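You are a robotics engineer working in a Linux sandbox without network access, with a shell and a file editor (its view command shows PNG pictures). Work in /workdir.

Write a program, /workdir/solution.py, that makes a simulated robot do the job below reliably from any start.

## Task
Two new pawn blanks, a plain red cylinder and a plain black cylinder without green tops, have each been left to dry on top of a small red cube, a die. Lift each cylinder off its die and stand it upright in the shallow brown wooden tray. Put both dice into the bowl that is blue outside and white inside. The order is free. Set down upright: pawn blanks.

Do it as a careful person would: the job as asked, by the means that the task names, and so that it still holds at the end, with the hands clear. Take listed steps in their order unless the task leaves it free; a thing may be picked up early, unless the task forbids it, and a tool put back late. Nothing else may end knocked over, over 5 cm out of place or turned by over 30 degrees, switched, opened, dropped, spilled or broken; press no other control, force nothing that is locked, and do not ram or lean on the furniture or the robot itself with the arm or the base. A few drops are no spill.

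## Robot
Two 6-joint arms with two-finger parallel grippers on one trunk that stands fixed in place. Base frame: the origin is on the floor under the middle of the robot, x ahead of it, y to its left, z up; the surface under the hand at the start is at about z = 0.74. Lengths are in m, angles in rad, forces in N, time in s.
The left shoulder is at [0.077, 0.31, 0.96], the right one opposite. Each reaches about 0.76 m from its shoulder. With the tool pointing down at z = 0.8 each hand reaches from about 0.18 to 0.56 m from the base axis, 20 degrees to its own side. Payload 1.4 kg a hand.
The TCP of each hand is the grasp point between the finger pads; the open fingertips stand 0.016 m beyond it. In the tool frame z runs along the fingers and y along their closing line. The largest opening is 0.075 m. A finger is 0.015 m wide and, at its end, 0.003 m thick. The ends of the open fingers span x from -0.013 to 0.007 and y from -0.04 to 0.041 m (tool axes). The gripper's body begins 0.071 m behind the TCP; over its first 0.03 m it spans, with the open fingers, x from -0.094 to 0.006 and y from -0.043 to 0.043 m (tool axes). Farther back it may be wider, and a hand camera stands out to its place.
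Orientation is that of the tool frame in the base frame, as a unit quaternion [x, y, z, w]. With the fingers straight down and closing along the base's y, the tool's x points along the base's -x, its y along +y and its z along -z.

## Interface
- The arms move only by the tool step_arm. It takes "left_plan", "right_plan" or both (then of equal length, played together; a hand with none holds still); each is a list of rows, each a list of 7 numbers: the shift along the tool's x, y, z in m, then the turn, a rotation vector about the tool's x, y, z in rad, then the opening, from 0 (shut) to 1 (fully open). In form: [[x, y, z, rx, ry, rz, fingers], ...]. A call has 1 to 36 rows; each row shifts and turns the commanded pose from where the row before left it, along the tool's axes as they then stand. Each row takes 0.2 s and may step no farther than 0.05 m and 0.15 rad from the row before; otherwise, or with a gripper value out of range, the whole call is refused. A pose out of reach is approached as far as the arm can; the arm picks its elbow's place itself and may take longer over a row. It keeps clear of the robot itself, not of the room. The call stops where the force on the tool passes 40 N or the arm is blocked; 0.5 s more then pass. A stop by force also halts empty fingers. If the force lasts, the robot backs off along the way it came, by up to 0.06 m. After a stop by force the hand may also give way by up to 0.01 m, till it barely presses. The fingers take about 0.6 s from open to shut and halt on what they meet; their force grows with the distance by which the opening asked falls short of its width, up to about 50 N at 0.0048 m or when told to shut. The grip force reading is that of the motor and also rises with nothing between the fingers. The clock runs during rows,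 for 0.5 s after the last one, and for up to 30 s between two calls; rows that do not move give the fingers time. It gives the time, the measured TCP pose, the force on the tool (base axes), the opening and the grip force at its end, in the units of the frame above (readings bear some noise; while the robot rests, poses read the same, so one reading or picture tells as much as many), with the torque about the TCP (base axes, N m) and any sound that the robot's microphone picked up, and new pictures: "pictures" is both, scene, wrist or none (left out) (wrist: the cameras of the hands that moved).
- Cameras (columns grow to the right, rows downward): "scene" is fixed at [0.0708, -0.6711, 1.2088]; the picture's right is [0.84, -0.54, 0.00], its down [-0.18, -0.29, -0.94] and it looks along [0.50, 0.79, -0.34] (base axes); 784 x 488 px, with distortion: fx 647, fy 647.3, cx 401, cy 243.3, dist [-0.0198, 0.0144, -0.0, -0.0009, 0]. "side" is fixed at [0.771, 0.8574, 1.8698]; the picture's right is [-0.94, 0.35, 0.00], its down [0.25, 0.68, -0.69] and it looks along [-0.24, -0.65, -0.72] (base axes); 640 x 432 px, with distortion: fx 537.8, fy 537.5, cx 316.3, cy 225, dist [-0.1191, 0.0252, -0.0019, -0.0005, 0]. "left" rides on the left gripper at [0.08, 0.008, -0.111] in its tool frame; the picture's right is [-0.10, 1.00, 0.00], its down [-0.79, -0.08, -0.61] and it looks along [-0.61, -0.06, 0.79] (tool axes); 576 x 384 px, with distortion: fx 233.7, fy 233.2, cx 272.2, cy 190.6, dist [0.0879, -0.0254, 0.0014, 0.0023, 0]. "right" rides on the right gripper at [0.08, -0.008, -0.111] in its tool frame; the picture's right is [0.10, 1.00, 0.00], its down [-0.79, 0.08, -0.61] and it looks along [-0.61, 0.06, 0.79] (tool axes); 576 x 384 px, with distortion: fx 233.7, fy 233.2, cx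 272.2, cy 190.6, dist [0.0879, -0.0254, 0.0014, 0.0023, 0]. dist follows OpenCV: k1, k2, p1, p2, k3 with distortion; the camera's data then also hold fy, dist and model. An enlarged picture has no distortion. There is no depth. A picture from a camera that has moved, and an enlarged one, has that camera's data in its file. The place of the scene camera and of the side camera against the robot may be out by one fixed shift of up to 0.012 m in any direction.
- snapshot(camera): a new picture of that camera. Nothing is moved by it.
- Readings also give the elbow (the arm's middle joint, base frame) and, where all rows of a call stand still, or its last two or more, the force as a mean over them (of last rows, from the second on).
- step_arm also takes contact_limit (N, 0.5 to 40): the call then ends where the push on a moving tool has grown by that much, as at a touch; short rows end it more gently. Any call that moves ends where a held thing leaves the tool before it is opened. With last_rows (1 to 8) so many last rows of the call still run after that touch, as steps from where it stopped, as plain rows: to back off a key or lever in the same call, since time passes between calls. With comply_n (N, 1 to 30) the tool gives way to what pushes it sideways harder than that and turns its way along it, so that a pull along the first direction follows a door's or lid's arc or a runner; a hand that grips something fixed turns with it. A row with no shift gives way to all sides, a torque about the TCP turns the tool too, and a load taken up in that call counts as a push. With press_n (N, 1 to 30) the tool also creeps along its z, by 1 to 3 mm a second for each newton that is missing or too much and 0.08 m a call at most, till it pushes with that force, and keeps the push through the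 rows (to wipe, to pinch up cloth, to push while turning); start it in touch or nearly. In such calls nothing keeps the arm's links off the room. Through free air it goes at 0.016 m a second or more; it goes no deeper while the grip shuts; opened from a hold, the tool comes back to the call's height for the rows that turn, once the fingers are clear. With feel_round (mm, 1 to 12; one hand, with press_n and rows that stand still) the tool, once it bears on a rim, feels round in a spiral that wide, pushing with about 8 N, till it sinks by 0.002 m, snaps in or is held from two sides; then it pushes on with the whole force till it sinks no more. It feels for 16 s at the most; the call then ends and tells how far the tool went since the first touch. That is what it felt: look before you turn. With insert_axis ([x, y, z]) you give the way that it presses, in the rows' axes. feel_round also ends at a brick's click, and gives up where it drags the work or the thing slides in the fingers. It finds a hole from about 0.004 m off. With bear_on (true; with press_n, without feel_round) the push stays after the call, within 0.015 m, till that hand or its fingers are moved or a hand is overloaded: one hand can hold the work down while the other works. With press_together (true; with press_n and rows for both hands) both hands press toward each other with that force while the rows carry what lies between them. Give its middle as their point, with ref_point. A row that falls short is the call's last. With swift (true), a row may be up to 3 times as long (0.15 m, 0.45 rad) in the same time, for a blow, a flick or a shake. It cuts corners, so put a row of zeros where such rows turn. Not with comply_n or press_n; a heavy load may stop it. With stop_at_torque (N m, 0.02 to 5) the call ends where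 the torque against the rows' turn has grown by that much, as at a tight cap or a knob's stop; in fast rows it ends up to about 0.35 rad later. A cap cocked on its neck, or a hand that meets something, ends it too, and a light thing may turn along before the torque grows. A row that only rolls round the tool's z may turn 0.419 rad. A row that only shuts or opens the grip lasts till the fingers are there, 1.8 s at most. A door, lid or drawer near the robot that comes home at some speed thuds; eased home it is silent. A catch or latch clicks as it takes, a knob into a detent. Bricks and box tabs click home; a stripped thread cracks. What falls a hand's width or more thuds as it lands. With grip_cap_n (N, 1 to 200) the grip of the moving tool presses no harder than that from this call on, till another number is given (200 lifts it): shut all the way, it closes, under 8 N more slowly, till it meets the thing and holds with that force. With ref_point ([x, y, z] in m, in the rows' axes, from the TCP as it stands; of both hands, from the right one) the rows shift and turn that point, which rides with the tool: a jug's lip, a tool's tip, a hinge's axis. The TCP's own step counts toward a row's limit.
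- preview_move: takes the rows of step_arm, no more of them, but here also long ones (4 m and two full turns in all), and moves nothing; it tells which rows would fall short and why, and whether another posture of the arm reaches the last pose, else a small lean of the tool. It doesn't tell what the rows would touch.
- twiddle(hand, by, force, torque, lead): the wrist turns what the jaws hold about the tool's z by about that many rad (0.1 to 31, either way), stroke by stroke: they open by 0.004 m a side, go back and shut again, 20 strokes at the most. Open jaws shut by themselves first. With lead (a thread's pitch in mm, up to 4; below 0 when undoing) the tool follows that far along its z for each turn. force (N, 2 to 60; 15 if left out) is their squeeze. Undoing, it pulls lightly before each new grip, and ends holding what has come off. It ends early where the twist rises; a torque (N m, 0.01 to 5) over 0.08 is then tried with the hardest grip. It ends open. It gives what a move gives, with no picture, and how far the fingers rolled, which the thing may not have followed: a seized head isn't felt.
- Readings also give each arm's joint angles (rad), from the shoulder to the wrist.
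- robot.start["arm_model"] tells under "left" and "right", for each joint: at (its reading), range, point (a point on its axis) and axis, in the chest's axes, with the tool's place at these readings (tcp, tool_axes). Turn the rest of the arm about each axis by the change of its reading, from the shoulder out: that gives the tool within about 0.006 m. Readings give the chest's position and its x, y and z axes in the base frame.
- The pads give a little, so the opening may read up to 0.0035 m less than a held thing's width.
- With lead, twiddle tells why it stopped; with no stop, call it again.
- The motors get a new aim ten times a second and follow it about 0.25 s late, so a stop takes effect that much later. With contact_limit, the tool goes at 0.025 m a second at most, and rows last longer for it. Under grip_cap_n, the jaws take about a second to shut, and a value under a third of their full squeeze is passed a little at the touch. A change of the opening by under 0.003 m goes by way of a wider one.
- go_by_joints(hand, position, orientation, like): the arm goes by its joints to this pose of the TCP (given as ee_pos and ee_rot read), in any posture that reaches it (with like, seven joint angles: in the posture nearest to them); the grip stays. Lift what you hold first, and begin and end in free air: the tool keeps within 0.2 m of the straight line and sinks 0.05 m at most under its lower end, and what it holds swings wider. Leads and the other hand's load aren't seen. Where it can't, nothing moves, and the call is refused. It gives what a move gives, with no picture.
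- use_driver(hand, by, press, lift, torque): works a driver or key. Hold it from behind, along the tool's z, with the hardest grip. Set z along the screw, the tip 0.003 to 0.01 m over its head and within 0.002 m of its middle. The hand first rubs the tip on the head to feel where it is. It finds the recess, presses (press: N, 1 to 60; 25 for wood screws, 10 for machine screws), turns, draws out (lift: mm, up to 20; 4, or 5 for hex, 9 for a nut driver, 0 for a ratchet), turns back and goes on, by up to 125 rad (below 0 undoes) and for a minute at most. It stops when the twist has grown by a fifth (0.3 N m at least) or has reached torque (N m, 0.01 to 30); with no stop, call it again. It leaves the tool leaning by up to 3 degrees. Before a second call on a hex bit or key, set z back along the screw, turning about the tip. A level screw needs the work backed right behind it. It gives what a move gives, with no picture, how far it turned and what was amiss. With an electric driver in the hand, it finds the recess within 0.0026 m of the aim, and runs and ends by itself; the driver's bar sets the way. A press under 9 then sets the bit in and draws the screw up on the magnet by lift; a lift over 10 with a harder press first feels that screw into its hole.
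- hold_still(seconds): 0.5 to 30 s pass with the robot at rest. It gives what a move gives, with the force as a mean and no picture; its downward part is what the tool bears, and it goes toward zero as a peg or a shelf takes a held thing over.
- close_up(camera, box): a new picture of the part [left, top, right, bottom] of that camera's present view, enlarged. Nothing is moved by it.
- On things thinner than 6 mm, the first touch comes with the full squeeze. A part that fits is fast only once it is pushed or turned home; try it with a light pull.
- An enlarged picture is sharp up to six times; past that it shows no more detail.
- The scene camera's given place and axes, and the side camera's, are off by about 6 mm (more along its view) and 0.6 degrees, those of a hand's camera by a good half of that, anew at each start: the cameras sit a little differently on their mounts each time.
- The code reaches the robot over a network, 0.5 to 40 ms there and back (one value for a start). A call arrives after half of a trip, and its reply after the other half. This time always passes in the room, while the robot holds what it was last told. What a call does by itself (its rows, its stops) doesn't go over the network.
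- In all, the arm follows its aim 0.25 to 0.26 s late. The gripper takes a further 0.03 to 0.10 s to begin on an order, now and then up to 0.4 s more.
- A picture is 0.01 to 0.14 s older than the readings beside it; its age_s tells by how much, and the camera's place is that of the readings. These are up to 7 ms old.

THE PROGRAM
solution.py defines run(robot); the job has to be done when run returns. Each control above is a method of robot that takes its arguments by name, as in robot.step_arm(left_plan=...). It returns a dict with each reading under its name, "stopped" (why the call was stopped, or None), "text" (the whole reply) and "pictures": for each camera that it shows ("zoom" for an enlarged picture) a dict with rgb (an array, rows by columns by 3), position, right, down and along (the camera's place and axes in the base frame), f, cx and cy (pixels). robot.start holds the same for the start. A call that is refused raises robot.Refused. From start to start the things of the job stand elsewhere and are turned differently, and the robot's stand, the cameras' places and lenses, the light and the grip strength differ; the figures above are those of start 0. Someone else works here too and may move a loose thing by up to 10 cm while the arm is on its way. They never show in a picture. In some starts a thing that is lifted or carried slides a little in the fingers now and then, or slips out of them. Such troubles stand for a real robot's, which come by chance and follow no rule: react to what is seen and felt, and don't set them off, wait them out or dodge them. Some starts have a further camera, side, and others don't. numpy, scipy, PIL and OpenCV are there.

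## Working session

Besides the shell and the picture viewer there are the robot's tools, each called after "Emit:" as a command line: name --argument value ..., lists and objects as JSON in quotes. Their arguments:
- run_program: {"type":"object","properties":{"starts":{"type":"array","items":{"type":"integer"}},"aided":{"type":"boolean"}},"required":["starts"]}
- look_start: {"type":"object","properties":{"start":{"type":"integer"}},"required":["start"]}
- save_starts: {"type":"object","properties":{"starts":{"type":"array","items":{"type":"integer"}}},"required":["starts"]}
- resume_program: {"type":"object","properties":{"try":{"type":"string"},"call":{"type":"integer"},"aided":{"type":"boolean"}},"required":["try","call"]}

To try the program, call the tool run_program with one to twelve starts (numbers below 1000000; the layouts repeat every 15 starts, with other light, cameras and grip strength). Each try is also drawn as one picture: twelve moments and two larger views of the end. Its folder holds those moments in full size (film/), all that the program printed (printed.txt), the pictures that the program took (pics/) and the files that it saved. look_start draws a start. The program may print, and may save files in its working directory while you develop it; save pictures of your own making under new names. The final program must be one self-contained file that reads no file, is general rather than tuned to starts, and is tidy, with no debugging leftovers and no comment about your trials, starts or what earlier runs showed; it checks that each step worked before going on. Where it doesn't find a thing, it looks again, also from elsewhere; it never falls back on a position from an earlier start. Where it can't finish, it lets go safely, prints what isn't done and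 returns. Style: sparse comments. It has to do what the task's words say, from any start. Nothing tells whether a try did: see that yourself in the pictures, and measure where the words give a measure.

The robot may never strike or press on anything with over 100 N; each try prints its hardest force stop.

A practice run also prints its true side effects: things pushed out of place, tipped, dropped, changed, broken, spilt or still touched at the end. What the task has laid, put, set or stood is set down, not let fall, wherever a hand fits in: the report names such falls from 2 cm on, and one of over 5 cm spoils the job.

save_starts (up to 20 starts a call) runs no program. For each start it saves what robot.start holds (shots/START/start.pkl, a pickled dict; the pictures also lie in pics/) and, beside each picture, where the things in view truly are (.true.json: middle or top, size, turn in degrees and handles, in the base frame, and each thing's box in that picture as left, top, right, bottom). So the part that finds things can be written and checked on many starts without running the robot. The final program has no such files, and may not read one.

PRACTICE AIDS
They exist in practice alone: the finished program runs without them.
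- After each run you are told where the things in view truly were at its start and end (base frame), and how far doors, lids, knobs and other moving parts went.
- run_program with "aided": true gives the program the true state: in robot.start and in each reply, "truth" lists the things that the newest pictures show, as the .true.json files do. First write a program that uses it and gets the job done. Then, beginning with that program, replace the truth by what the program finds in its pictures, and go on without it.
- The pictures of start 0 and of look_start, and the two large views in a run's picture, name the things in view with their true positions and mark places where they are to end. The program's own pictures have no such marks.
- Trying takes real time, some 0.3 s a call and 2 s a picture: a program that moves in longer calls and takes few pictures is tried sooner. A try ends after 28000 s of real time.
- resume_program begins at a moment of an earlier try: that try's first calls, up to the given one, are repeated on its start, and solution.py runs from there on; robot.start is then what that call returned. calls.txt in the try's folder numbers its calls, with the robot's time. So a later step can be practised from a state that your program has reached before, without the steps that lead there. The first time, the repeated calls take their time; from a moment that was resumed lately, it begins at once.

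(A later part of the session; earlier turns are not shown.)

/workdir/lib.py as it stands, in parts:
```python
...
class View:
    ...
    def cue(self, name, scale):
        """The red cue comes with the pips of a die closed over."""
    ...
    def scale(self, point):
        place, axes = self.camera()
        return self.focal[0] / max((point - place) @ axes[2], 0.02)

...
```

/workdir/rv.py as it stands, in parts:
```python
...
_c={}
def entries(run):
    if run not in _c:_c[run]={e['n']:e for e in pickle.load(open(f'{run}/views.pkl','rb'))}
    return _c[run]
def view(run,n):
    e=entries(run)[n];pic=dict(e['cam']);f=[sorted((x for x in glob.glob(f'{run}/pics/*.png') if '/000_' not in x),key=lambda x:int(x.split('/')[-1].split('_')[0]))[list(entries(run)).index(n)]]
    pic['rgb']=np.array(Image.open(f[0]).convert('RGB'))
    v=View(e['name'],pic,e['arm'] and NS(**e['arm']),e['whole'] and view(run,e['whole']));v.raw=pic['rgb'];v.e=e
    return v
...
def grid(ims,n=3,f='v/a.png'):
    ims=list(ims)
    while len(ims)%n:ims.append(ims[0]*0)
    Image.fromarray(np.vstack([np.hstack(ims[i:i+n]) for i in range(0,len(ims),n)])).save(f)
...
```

View /workdir/runs/008_start12/film.png

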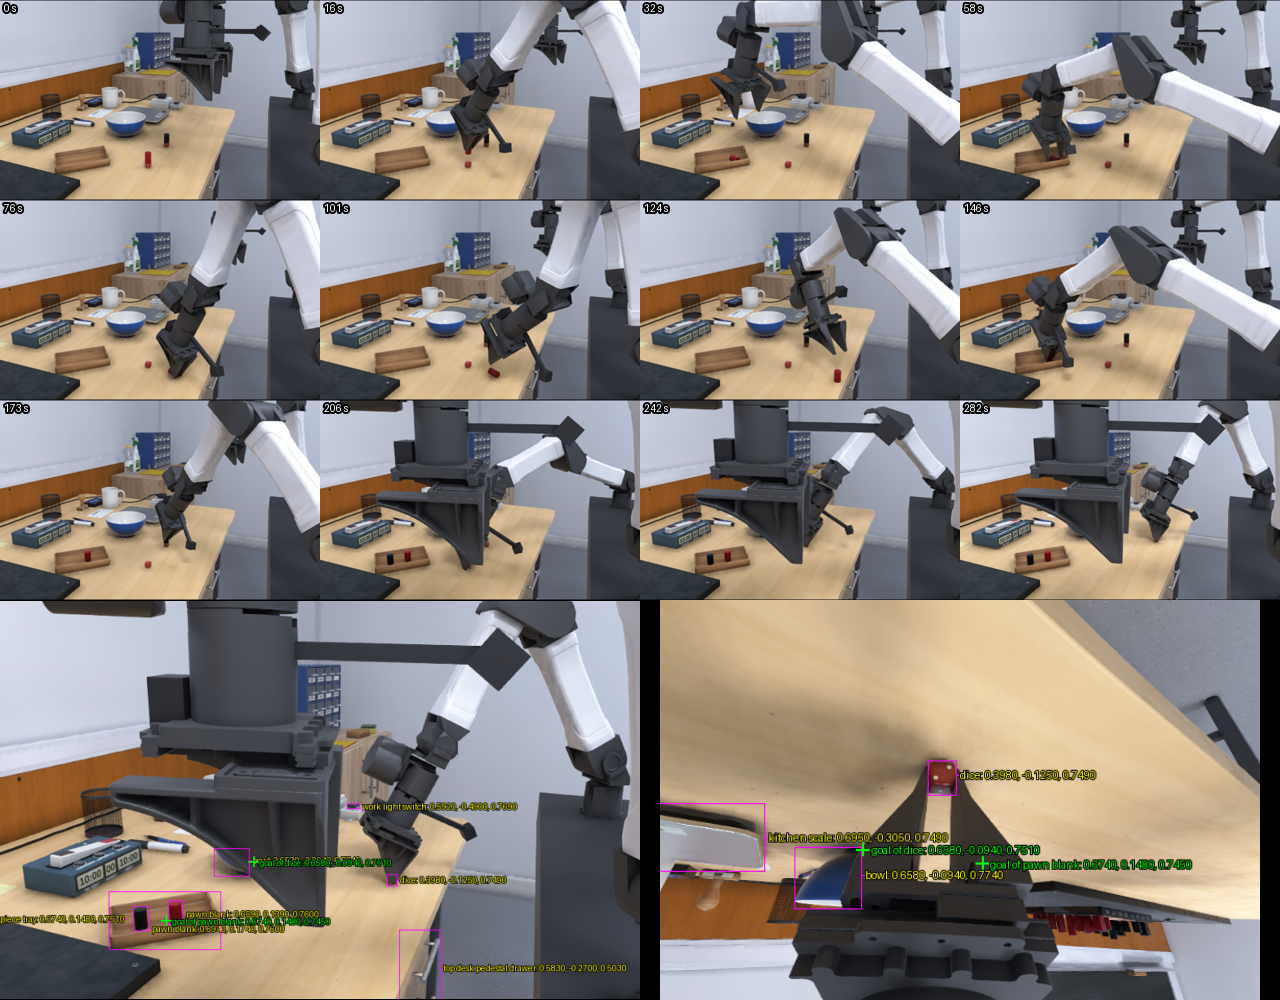

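```bash
cd /workdir && sed -i 's/def entries(run):/def entries(run):/' rv.py; grep -v "    fingers" runs/008_start12/dev.txt | cut -c1-175 | awk '($1>=108 && $1<=147) || ($1>=268)' | grep -v "scan\|examine"; python3 - <<'EOF'
from rv import *
ims=[]
for n in (24,27,31):
    v=view('runs/008_start12',n);ims.append(v.raw)
for n in (24,27,31):
    v=view('runs/008_start12',n);c=np.dstack([v.cue('red',v.scale(v.tool[0]))*255]*3).astype(np.uint8);c[v.hand]//=2;ims.append(c)
grid(ims)
EOF
```

```text
108 109.6     move l 12 to [327.9 155.4 800.0] [-28.3 -36.0] off [ 0.6 -0.6  0.1] F [-8.6  3.5  2.0]
110 109.6  in hand 110 met 0.53/2 w 16.8 middle [ 2.0  0.2 16.4] change [ 2.3 -0.1  0.5] upright -33.6 change 8.4
110 109.6 DELIVER 12.2 table standing (array([320.0, 120.0, 740.0]), -35, -34) 0.1s
111 111.0     move l 3 to [328.8 113.7 793.2] [-34.7 -33.6] off [-0.1 -1.9 -1.5] F [-8.1  5.2  1.9]
112 111.8     move l 1 to [328.8 113.7 793.2] [-34.7 -33.6] off [-1.3  0.9 -3.6] F [-0.8  0.0 -1.2]
113 112.9     move l 2 to [328.8 113.7 775.2] [-34.7 -33.6] off [ 0.1 -0.1  0.7] F [-4.6  2.4  1.8]
114 113.6     move l 1 to [328.8 113.7 773.2] [-34.7 -33.6] off [ 1.5 -0.7 -0.4] F [-3.3  2.2  1.0]
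115 114.3     move l 1 to [328.8 113.7 770.7] [-34.7 -33.6] off [0.2 0.3 0.9] F [ 6.6 -5.1  0.2]
116 115.1     move l 1 to [328.8 113.7 768.2] [-34.7 -33.6] off [ 0.6 -0.1  2.9] F [-10.4   6.2   2.5]
117 115.8     move l 1 to [328.8 113.7 765.7] [-34.7 -33.6] off [ 0.1 -1.3  5.2] F [-0.1  0.4  4.2]
118 116.7     move l 1 to [328.9 112.4 770.9] [-34.9 -33.8] off [0.2 0.6 0.8] F [-2.5  1.8  0.1]
118 116.7  touch rel. expected [ 0.3 -0.7  4.5] d[ 0.4 -0.1 -0.5] w[ 2.1 -0.5 -0.0]
122 119.5     move l 1 to [329.6 112.9 812.0] [-34.7 -33.6] off [ 1.5 -1.0 -9.0] F [ 3.9 -2.2 -0.5]
123 120.3 SETBACK the left arm stopped short: None
123 120.3     move l 1 to [331.1 111.9 865.0] [-35.0 -32.8] off [ -1.9   2.5 -53.2] F [ 8.1 -5.5 -2.4]
123 120.3 GRASP standing-r(320,119,-35)q0.00 2.4 ('left', -35, 36, 0.046) 0.3s
124 121.3 SETBACK the left arm stopped short: None
124 121.3     move l 1 to [329.2 114.4 865.0] [-34.9 -32.6] off [ -1.3   0.9 -44.6] F [ 1.4 -1.9 -1.4]
124 121.3 GRASP standing-r(320,119,-35)q0.00 2.4 ('left', -35, 36, 0.046) 0.3s
125 122.3 SETBACK the left arm stopped short: None
125 122.3     move l 1 to [327.9 115.3 865.0] [-34.9 -32.1] off [ -1.1   1.2 -40.0] F [ 2.4 -1.5 -0.7]
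125 122.3 GRASP standing-r(320,119,-35)q0.00 2.4 ('left', -35, 36, 0.046) 0.3s
126 123.3 SETBACK the left arm stopped short: None
126 123.3     move l 1 to [326.8 116.5 865.0] [-34.9 -31.8] off [ -0.2  -0.6 -35.2] F [ 3.0 -3.2 -1.5]
126 123.3 GRASP standing-r(320,119,-35)q0.00 2.4 ('left', -35, 36, 0.046) 0.3s
127 124.5     move l 1 to [326.6 115.9 865.0] [-34.9 -31.4] off [ -1.1   1.3 -28.1] F [-2.9  0.8 -0.4]
128 126.6     move l 8 to [300.3 123.3 865.0] [-34.8  20.0] off [  0.5  -0.9 -24.6] F [ 0.8 -0.8 -1.9]
130 126.6 GRASP standing-r(325,117,0)q0.95 2.4 ('left', -35, 36, 0.046) 0.3s
131 128.3     move l 1 to [299.5 123.9 865.0] [-35.2  21.2] off [  3.6  -4.0 -13.0] F [ 4.6 -3.2 -1.4]
132 129.8     move l 3 to [320.5 120.3 803.5] [-34.6  36.0] off [  0.9   1.7 -30.8] F [-1.7 -1.1  4.7]
134 129.8  refine 134 True standing-r(325,118,2)q0.95 q0.98/1 change [ 0.4  1.1 -0.1] d[-0.6  0.6 -2.7] w[ 3.0 -1.4 -0.1]
135 131.2     move l 2 to [320.7 120.5 769.5] [-34.6  36.0] off [  0.7  -0.8 -14.6] F [-11.3   7.8  24.1]
137 131.2  refine 137 True standing-r(325,117,-1)q0.95 q0.96/1 change [-0.4 -1.1 -1.1] d[-0.3  1.0 -1.8] w[ 3.1 -1.3 -0.1]
138 132.0     move l 1 to [320.3 120.0 764.5] [-34.6  36.0] off [ 1.5 -0.1 -8.5] F [-10.2   7.1  22.4]
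139 132.8     move l 1 to [320.3 120.0 763.5] [-34.6  36.0] off [ 1.4 -0.3 -7.6] F [-9.8 10.8 24.9]
140 133.5     move l 1 to [320.3 120.0 763.5] [-34.6  36.0] off [ 1.3 -0.4 -7.7] F [-10.1  13.0  27.7]
141 134.2     move l 1 to [320.3 120.0 763.5] [-34.6  36.0] off [ 1.3 -0.4 -7.7] F [-11.6  11.6  26.2]
142 134.9     move l 1 to [320.3 120.0 763.5] [-34.6  36.0] off [ 1.0 -0.5 -7.8] F [-9.5 13.3 25.7]
144 137.7 STOPPED stopped in row 3 (left hand): the force on the tool passed its limit at 47 N (the readings are from after the stop); the commanded pose is now the measured o
144 137.7 SETBACK the left arm stopped short: stopped in row 3 (left hand): the force on the tool passed its limit at 47 N (the readings are from after the stop); the commande
144 137.7     move l 2 to [321.9 116.2 786.0] [-34.6  36.0] off [ -1.6   0.8 -29.5] F [-0.9  1.3  3.3]
147 138.4  in hand 147 met 0.68/2 w 17.0 middle [-1.0  0.3  2.0] change [ 1.6  0.3 -1.1] upright 38.3 change 1.3
147 138.4 DELIVER 1.1 tray standing (array([657.7, 142.7, 745.0]), -30, 38) 0.0s
269 243.3  in hand 269 met 0.89/1 w 15.0 middle [-1.6  0.1 13.9] change [-3.5  0.1 -0.0] upright 31.6 change 1.6
269 243.3 DELIVER 9.9 bowl die (array([656.9, -87.8, 748.0]), 20, 32) 0.2s
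270 245.7     move r 7 to [629.9 -97.5 846.0] [19.6 31.6] off [ 0.6 -3.0  1.1] F [-13.7  -5.0  -1.3]
272 245.7  in hand 272 met 0.91/1 w 15.0 middle [-0.4  0.2 15.1] change [1.3 0.1 1.2] upright 32.2 change 0.6
273 245.7  count 273 1 0.71
273 245.7 DELIVER 10.5 bowl die (array([677.7, -82.4, 748.0]), 19, 42) 0.1s
274 247.4     move r 3 to [668.0 -86.0 806.0] [19.4 42.0] off [ 2.0 -1.5  6.2] F [5.9 3.3 1.6]
275 248.3     move r 1 to [668.0 -86.0 793.8] [19.4 42.0] off [-2.1 -0.2 -5.1] F [2.9 1.2 1.2]
277 248.3  in hand 277 met 0.73/2 w 15.0 middle [-16.9   0.7  28.9] change [-16.6   0.5  13.8] upright 41.5 change 9.3
278 250.3     move r 2 to [646.0 -94.4 774.1] [19.4 42.0] off [3.3 0.4 3.5] F [-3.5 -0.9  2.9]
279 251.0     move r 1 to [646.0 -94.4 772.1] [19.4 42.0] off [4.6 0.7 5.2] F [3.0 1.3 1.5]
280 251.8     move r 1 to [646.0 -94.4 772.1] [19.4 42.0] off [3.3 1.7 4.4] F [-8.6 -2.7  4.2]
281 252.5 SETBACK the right arm stopped short: None
281 252.5     move r 1 to [646.0 -94.4 769.6] [19.4 42.0] off [4.0 1.0 6.4] F [ 0.1 -0.5  4.0]
284 253.2  in hand 284 met 0.00/2 w 15.0 middle [-16.9   0.7  28.9] change [0.0 0.0 0.0] upright 41.5 change 0.0
284 253.2 DELIVER 10.7 bowl die (array([675.9, -83.2, 748.0]), 19, 30) 0.2s
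285 254.7     move r 3 to [ 629.8 -100.1  845.0] [19.4 30.0] off [-11.7  -5.1 -25.2] F [-13.4  -4.0  -0.1]
287 254.7  in hand 287 met 0.73/2 w 15.0 middle [-8.1  0.6 27.3] change [ 8.9 -0.1 -1.6] upright 33.7 change -7.9
287 254.7 DELIVER 9.7 bowl die (array([678.4, -82.5, 748.0]), 19, 34) 0.1s
288 256.2     move r 3 to [657.9 -90.3 830.0] [19.4 34.0] off [ -9.2  -5.0 -19.5] F [-12.0  -4.4   1.0]
289 257.2 SETBACK the right arm stopped short: None
289 257.2     move r 1 to [657.9 -90.3 800.1] [19.4 34.0] off [-11.5  -2.9 -30.2] F [15.2  4.0  1.8]
292 257.9  in hand 292 met 0.40/2 w 15.0 middle [-8.1  0.6 27.3] change [0.0 0.0 0.0] upright 33.7 change 0.0
292 257.9 DELIVER 9.7 bowl die (array([678.4, -82.5, 748.0]), 19, 34) 0.2s
293 259.5     move r 3 to [639.1 -97.0 845.0] [19.4 34.0] off [0.6 3.8 9.5] F [12.2  5.2  0.4]
295 259.5  in hand 295 met 0.19/2 w 15.0 middle [-8.1  0.6 27.3] change [0.0 0.0 0.0] upright 33.7 change 0.0
296 261.0     move r 2 to [ 620.2 -103.6  885.0] [19.4 34.0] off [-1.7  1.1  4.4] F [8.8 3.6 0.9]
298 261.0  in hand 298 met 0.53/2 w 15.0 middle [-4.9  0.5 20.6] change [ 3.1 -0.1 -6.7] upright 38.5 change 4.9
299 261.0  count 299 1 0.78
299 261.0 DELIVER 6.5 bowl die (array([676.3, -83.3, 748.0]), 19, 34) 0.1s
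300 263.0     move r 4 to [658.0 -90.3 806.0] [19.4 34.0] off [ 2.6  0.2 10.3] F [-10.9  -4.0   0.1]
301 264.0     move r 1 to [658.0 -90.3 796.6] [19.4 34.0] off [2.7 3.0 6.9] F [-13.0  -4.2  -0.7]
303 264.0  in hand 303 met 0.88/1 w 15.0 middle [-4.4  0.0 17.6] change [ 0.6 -0.5 -3.0] upright 27.7 change -10.9
304 265.4 SETBACK the right arm stopped short: None
304 265.4     move r 2 to [665.1 -88.3 776.6] [19.4 34.0] off [14.8  8.1 32.8] F [-6.3 -3.8  5.6]
305 266.6 STOPPED stopped in row 1 (right hand): the force on the tool passed its limit at 40 N (the readings are from after the stop); the commanded pose is now the measured 
305 266.6 SETBACK the right arm stopped short: stopped in row 1 (right hand): the force on the tool passed its limit at 40 N (the readings are from after the stop); the comman
308 267.3  in hand 308 met 0.37/2 w 15.0 middle [-4.4  0.0 17.6] change [0.0 0.0 0.0] upright 27.7 change 0.0
308 267.3 DELIVER 5.5 bowl die (array([677.8, -83.8, 748.0]), 19, 38) 0.1s
309 268.6     move r 3 to [645.4 -95.2 845.0] [19.3 38.0] off [ 6.0  1.2 26.5] F [13.8  5.6 -0.4]
311 268.6  in hand 311 met 0.33/2 w 15.0 middle [-4.4  0.0 17.6] change [0.0 0.0 0.0] upright 27.7 change 0.0
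313 270.3     move r 2 to [ 626.5 -101.8  885.0] [19.3 38.0] off [ 7.6  1.2 21.2] F [11.3  3.4  0.7]
315 270.3  in hand 315 met 0.61/2 w 15.0 middle [-1.3  0.3 11.1] change [ 3.0  0.3 -6.5] upright 22.8 change -4.9
318 272.7     move r 3 to [ 598.2 -111.7  945.0] [19.3 38.0] off [-3.8 -1.7  9.1] F [10.4  3.5  0.7]
320 272.7  in hand 320 met 0.00/2 w 15.0 middle [-1.3  0.3 11.1] change [0.0 0.0 0.0] upright 22.8 change 0.0
320 272.7 SETBACK the bowl is not where it was
321 273.8 DELIVER 60.0 table die (array([ 390.0, -120.0,  740.0]), 29, 23) 0.0s
322 276.5     move r 10 to [ 385.3 -122.9  790.0] [28.6 22.8] off [14.9  2.9  9.2] F [-0.3 -1.9  3.8]
323 277.4     move r 1 to [ 385.3 -122.9  783.7] [28.6 22.8] off [1.1 1.5 0.2] F [ 0.5 -0.3 -0.5]
324 279.3     move r 2 to [ 385.3 -122.9  765.7] [28.6 22.8] off [4.3 3.0 3.4] F [1.7 0.6 0.3]
325 280.1     move r 1 to [ 385.3 -122.9  763.7] [28.6 22.8] off [-0.4  0.8 -0.2] F [-2.2 -1.6  1.0]
326 281.0     move r 1 to [ 385.3 -122.9  761.2] [28.6 22.8] off [5.8 3.6 3.4] F [-1.4 -0.6  2.0]
327 281.9 SETBACK the right arm stopped short: None
327 281.9     move r 1 to [ 385.3 -122.9  758.7] [28.6 22.8] off [5.5 2.6 4.0] F [1.3 0.0 4.4]
327 281.9 END
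```

View /workdir/v/a.png

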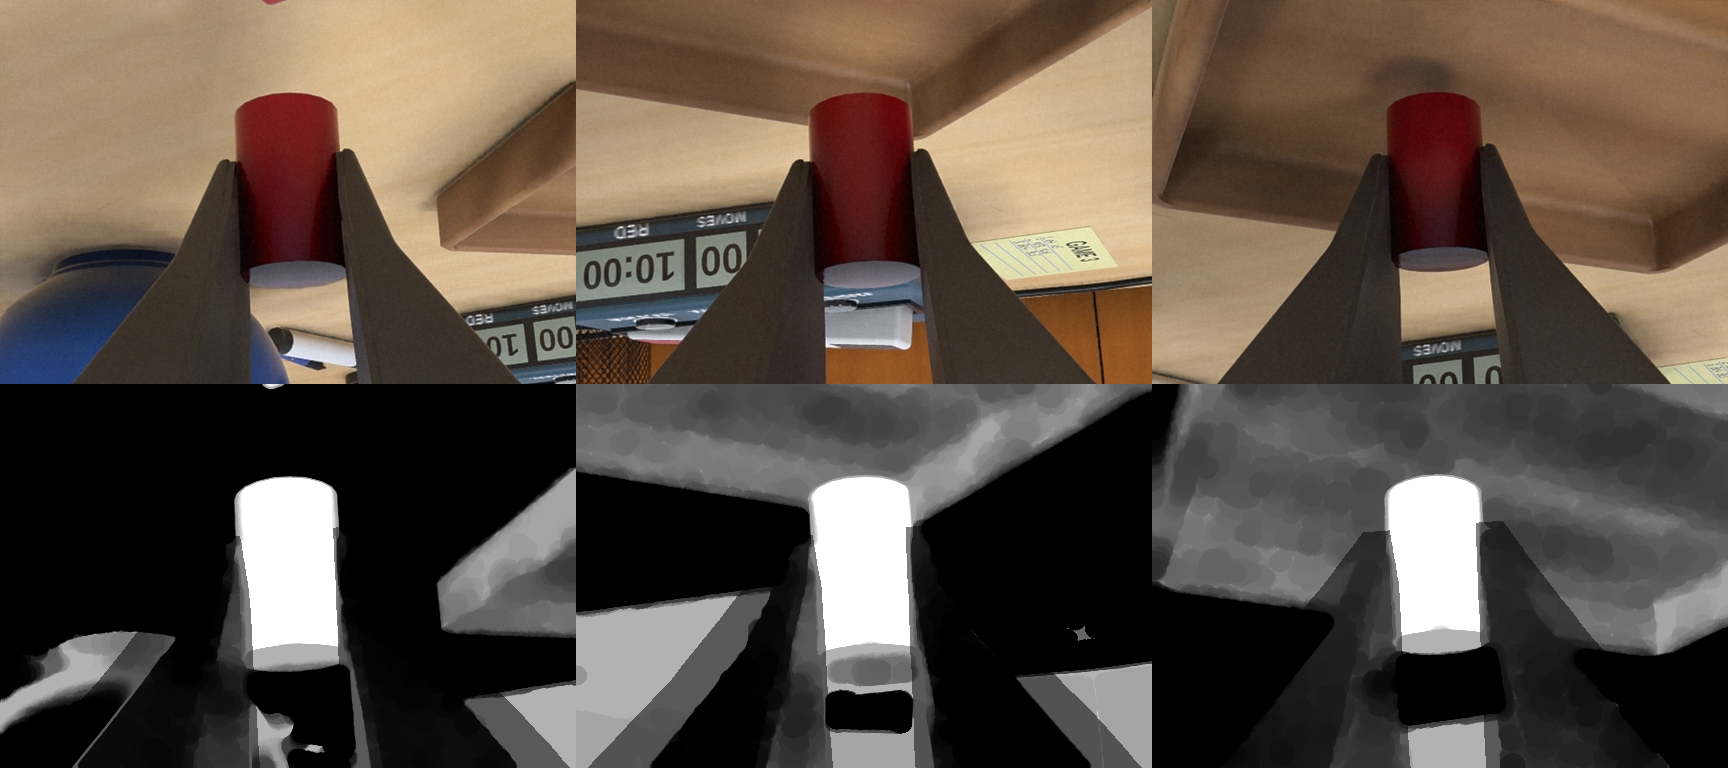

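```bash
cd /workdir && ls && wc -l parts/* && cat mk.sh ed.py dl.sh && cat parts/a_head.py parts/b_arm.py
```

```text
an1.py
an2.py
an3.py
an4.py
an5.py
an6.py
an7.py
an8.py
an9.py
camerr.py
dbg1.py
dbg2.py
dbg3.py
dbg4.py
dbg5.py
dbg6.py
dbg7.py
dbg8.py
dbg9.py
dl.sh
ed.py
ev1.py
ev2.py
kin.py
lay.py
lib.py
mk.sh
mont.py
parts
parts_old
pics
runs
rv.py
shots
showlog.py
solution.py
start0
summ.py
tplan.py
tvant.py
v
   65 parts/a_head.py
  171 parts/b_arm.py
  182 parts/c_view.py
  186 parts/d_fit.py
  210 parts/e_world.py
  191 parts/f_plan.py
  367 parts/g_job.py
   84 parts/x_aided1.py
  121 parts/x_dev.py
 1577 total
cd /workdir; cat parts/a_head.py parts/b_arm.py parts/c_view.py parts/d_fit.py parts/e_world.py > lib.py
[ -f parts/f_plan.py ] && cat parts/f_plan.py >> lib.py
[ -f parts/g_job.py ] && cat parts/g_job.py >> lib.py
true
def sub(f,a,b,n=1):
    f='/workdir/parts/'+f
    s=open(f).read(); assert s.count(a)>=1,(f,a); assert n==0 or s.count(a)==n,(f,a,s.count(a)); open(f,'w').write(s.replace(a,b))
def between(f,a,b,new):
    f='/workdir/parts/'+f
    s=open(f).read(); i=s.index(a); j=s.index(b,i) if b else len(s); open(f,'w').write(s[:i]+new+s[j:])
grep -v "    move\|    fingers" runs/$1/dev.txt | cut -c1-${2:-210}
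"""Stand two pawn blanks in the tray and put the dice they stood on into the bowl."""
import cv2
import numpy as np
from scipy.linalg import block_diag
from scipy.optimize import least_squares
from scipy.spatial.transform import Rotation

TABLE = 0.74
UP = np.array([0.0, 0.0, 1.0])
DEG = np.pi / 180
BLUR = 0.35

DIE = 0.016
PAWN_RADIUS, PAWN_LENGTH = 0.009, 0.0293
TRAY_HALF, TRAY_HEIGHT, TRAY_WALL, TRAY_FLOOR = np.array([0.075, 0.05]), 0.022, 0.007, 0.005
BOWL_OUTSIDE = [(0.036, 0.008), (0.052, 0.018), (0.064, 0.032), (0.0715, 0.048), (0.0745, 0.066), (0.0735, 0.068)]
BOWL_INSIDE = [(0.032, 0.008), (0.049, 0.02), (0.061, 0.034), (0.068, 0.049), (0.071, 0.068)]
BOWL_RADIUS, BOWL_HEIGHT = 0.075, 0.068

FULL_OPENING, RELEASE_OPENING = 0.075, 0.032
TRAVEL_HEIGHT = TABLE + 0.125
# Sections of a finger along the tool's z: z, front x, back x, thickness.
FINGER = [(0.017, -0.006, 0.005, 0.003), (0.0, -0.022, 0.007, 0.007), (-0.025, -0.048, 0.009, 0.014),
          (-0.04, -0.066, 0.01, 0.02), (-0.05, -0.094, 0.011, 0.023), (-0.065, -0.094, 0.011, 0.023)]
FINGERTIP = np.array([0.0058, 0.0019, 0.0152])


class Setback(Exception):
    """A step did not work out; look again and plan anew."""


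def turn(vector):
    return Rotation.from_rotvec(vector).as_matrix()


def turn_of(matrix):
    return Rotation.from_matrix(matrix).as_rotvec()


def wrap(angle, period=2 * np.pi):
    return (angle + period / 2) % period - period / 2


def about(axis, angle):
    c, s = np.cos(angle), np.sin(angle)
    i, j = (axis + 1) % 3, (axis + 2) % 3
    m = np.eye(3)
    m[i, i], m[i, j], m[j, i], m[j, j] = c, -s, s, c
    return m


def tool_axes(heading, tilt):
    """Fingers closing level, and leaning by tilt from straight down toward heading."""
    return about(2, heading) @ about(1, np.pi - tilt)


def attitude(axes):
    """The heading and tilt of a tool's axes."""
    heading = np.arctan2(-axes[0, 1], axes[1, 1])
    return heading, np.arctan2(axes[:, 2] @ level(heading), -axes[2, 2])


def level(heading):
    return np.array([np.cos(heading), np.sin(heading), 0.0])


def camera_of(picture):
    return np.array(picture["position"]), np.array([picture["right"], picture["down"], picture["along"]])


class Linkage:
    """Closed-form kinematics; joints are yaw, three pitches, side swing and roll."""

    def __init__(self, model, chest):
        base, shoulder, _, elbow, wrist, swing, _ = np.array(model["point"]) + chest
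        x, _, z = np.array(model["tool_axes"])
        tcp = model["tcp"] + chest
        out = np.array(model["axis"][5])
        knuckle = swing + out * (out @ (wrist - swing))
        self.base = np.array([base[0], base[1], shoulder[2]])
        self.inset = np.linalg.norm(shoulder - self.base)
        self.upper = np.linalg.norm(elbow - shoulder)
        self.fore = np.linalg.norm(wrist - elbow)
        self.neck = np.linalg.norm(knuckle - wrist)
        self.hand = np.array([x @ (tcp - knuckle), 0.0, z @ (tcp - knuckle)])

    def pose(self, q):
        pitch = np.cumsum(q[1:4])
        links = np.array([self.upper, self.fore, self.neck])
        plane = about(2, q[0])
        axes = plane @ about(1, pitch[2]) @ about(0, q[4]) @ about(2, q[5])
        knuckle = plane @ [self.inset + links @ np.sin(pitch), 0.0, links @ np.cos(pitch)]
        return self.base + knuckle + axes @ self.hand, axes

    def solve(self, position, axes):
        """The joints, and how much length the stretched arm has to spare."""
        knuckle = position - axes @ self.hand - self.base
        yaw = np.arctan2(knuckle[1], knuckle[0])
        m = about(2, -yaw) @ axes
        pitch = np.arctan2(m[0, 2], m[2, 2]) % (2 * np.pi)
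        out = np.hypot(*knuckle[:2]) - self.inset - self.neck * np.sin(pitch)
        up = knuckle[2] - self.neck * np.cos(pitch)
        span = np.hypot(out, up)
        bend = np.arccos(np.clip((span**2 - self.upper**2 - self.fore**2) / (2 * self.upper * self.fore), -1, 1))
        lift = np.arctan2(out, up) - np.arctan2(self.fore * np.sin(bend), self.upper + self.fore * np.cos(bend))
        q = np.array([yaw, lift, bend, pitch - lift - bend, -np.arcsin(m[1, 2]), np.arctan2(m[1, 0], m[1, 1])])
        return q, self.upper + self.fore - span

    def spare(self, position, axes):
        q, spare = self.solve(position, axes)
        allowed = abs(q[0]) < 1.5 and q[1] > -0.9 and q[2] < 2.5 and -1.2 < q[3] < 1.7
        return spare if allowed and abs(q[4]) < 1.3 and abs(q[5]) < 1.95 else -1.0

    def bearing(self, position):
        return np.arctan2(position[1] - self.base[1], position[0] - self.base[0])


class Arm:
    """Moves one arm in the world frame; error is the shift and turn of the true tool from its reading."""

    PLAY = np.array([0.004, 0.012, 0.008, 0.007, 0.005, 0.006])
    DOUBT = np.array([0.008, 0.008, 0.006, 3 * DEG, 3 * DEG, 3 * DEG])
    MEMORY = np.array([1.5, 1.5, 1.5, 8.0, 8.0, 8.0])

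    def __init__(self, robot, side):
        self.robot, self.side = robot, side
        self.links = Linkage(robot.start["arm_model"][side], np.array(robot.start["chest position"]))
        self.error, self.mount = np.zeros(6), np.zeros(3)
        self.opening = FULL_OPENING
        self.covariance = np.diag(self.DOUBT**2)
        self.sign = 1 if side == "left" else -1
        self.calibrated = False
        self.read(robot.start)
        self.resync()
        self.last_look = self.joints
        place, axes = camera_of(robot.start["pictures"][side])
        self.camera = (place - self.reading[0]) @ self.reading[1], axes @ self.reading[1]

    def read(self, reply):
        self.reading = np.array(reply[self.side + "_ee_pos"]), Rotation.from_quat(reply[self.side + "_ee_rot"]).as_matrix()
        self.joints = self.links.solve(*self.reading)[0]
        self.width = reply[self.side + "_gripper_width"]
        self.stopped = reply["stopped"]

    def read_picture(self, picture):
        """Take the tool's pose from the hand camera's, and let the known error fade as the joints travel."""
        place, axes = camera_of(picture)
        axes = Rotation.from_matrix(axes.T @ self.camera[1]).as_matrix()
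        self.reading = place - axes @ self.camera[0], axes
        self.joints = self.links.solve(*self.reading)[0]
        keep = np.exp(-np.linalg.norm(self.joints - self.last_look) / self.MEMORY)
        self.error = self.error * keep
        self.covariance = self.covariance * np.outer(keep, keep) + np.diag((1 - keep**2) * self.DOUBT**2)
        self.last_look = self.joints

    def resync(self):
        self.command = self.reading
        self.slack, self.bias = np.zeros(6), np.zeros(6)

    @property
    def pose(self):
        return self.reading[0] + self.error[:3], turn(self.error[3:]) @ self.reading[1]

    def as_read(self, position, axes):
        return position - self.error[:3], turn(-self.error[3:]) @ axes

    def spare(self, position, axes):
        return self.links.spare(*self.as_read(position, axes))

    def within_reach(self, position, axes):
        back = level(self.links.bearing(position))
        for pull in np.arange(0, 0.2, 0.004):
            if self.links.solve(*self.as_read(position - pull * back, axes))[1] > 0.006:
                break
        return position - pull * back, axes

    def play(self, rows):
        for first in range(0, len(rows), 36):
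            plan = [[float(v) for v in row] for row in rows[first:first + 36]]
            try:
                self.read(self.robot.step_arm(**{self.side + "_plan": plan}))
            except self.robot.Refused as refusal:
                self.stopped = str(refusal)
            if self.stopped or np.linalg.norm(self.command[0] - self.reading[0]) > 0.035 and first + 36 >= len(rows):
                self.resync()
                raise Setback(f"the {self.side} arm stopped short: {self.stopped}")
        lag = self.links.solve(*self.command)[0] - self.joints
        self.slack = np.clip(lag - self.bias, -self.PLAY, self.PLAY)
        self.bias = np.clip(lag - self.slack, -0.03, 0.03)

    def move(self, *poses, pace=0.03, opening=None):
        """Straight lines through the poses; the last is overshot by what joint friction will hold back."""
        if opening is not None:
            self.opening = opening
        poses = [self.as_read(*pose) for pose in poses]
        goal = self.links.solve(*poses[-1])[0]
        before = self.links.solve(*poses[-2])[0] if len(poses) > 1 else self.joints
        if np.abs(goal - self.joints).max() > 0.15:
            self.bias *= 0.3
        slack = np.where(np.abs(goal - before) > 0.0015, np.sign(goal - before) * self.PLAY, self.slack)
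        poses[-1] = self.links.pose(goal + self.bias + slack)
        rows = []
        for position, axes in poses:
            here, now = self.command
            shift, spin = position - here, turn_of(now.T @ axes)
            count = int(max(np.linalg.norm(shift) / pace, np.linalg.norm(spin) / min(0.14, 5 * pace))) + 1
            for _ in range(count):
                rows.append([*(now.T @ shift / count), *(spin / count), self.opening / FULL_OPENING])
                now = now @ turn(spin / count)
            self.command = position, axes
        self.play(rows)

    def settle(self, position, axes, within=0.0013, tries=4):
        for _ in range(tries):
            if np.linalg.norm(self.pose[0] - position) < within:
                break
            self.move((position, axes), pace=0.008)

    def touch_down(self, position, axes, depth):
        """Step down from position until the arm stalls, then stop pressing."""
        bias, height = self.bias, self.pose[0][2]
        for step in np.arange(0.0025, depth + 0.004, 0.0025):
            self.move((position - step * UP, axes), pace=0.008)
            lag = self.pose[0][2] - (position[2] - step)
            if lag > 0.0035 and height - self.pose[0][2] < 0.001:
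                self.bias, self.slack = bias, np.zeros(6)
                self.move(self.pose, pace=0.008)
                return
            if lag < 0.0015:
                bias = self.bias
            height = self.pose[0][2]

    def fingers(self, *openings):
        self.opening = openings[-1]
        self.play([[0] * 6 + [opening / FULL_OPENING] for opening in openings])
```

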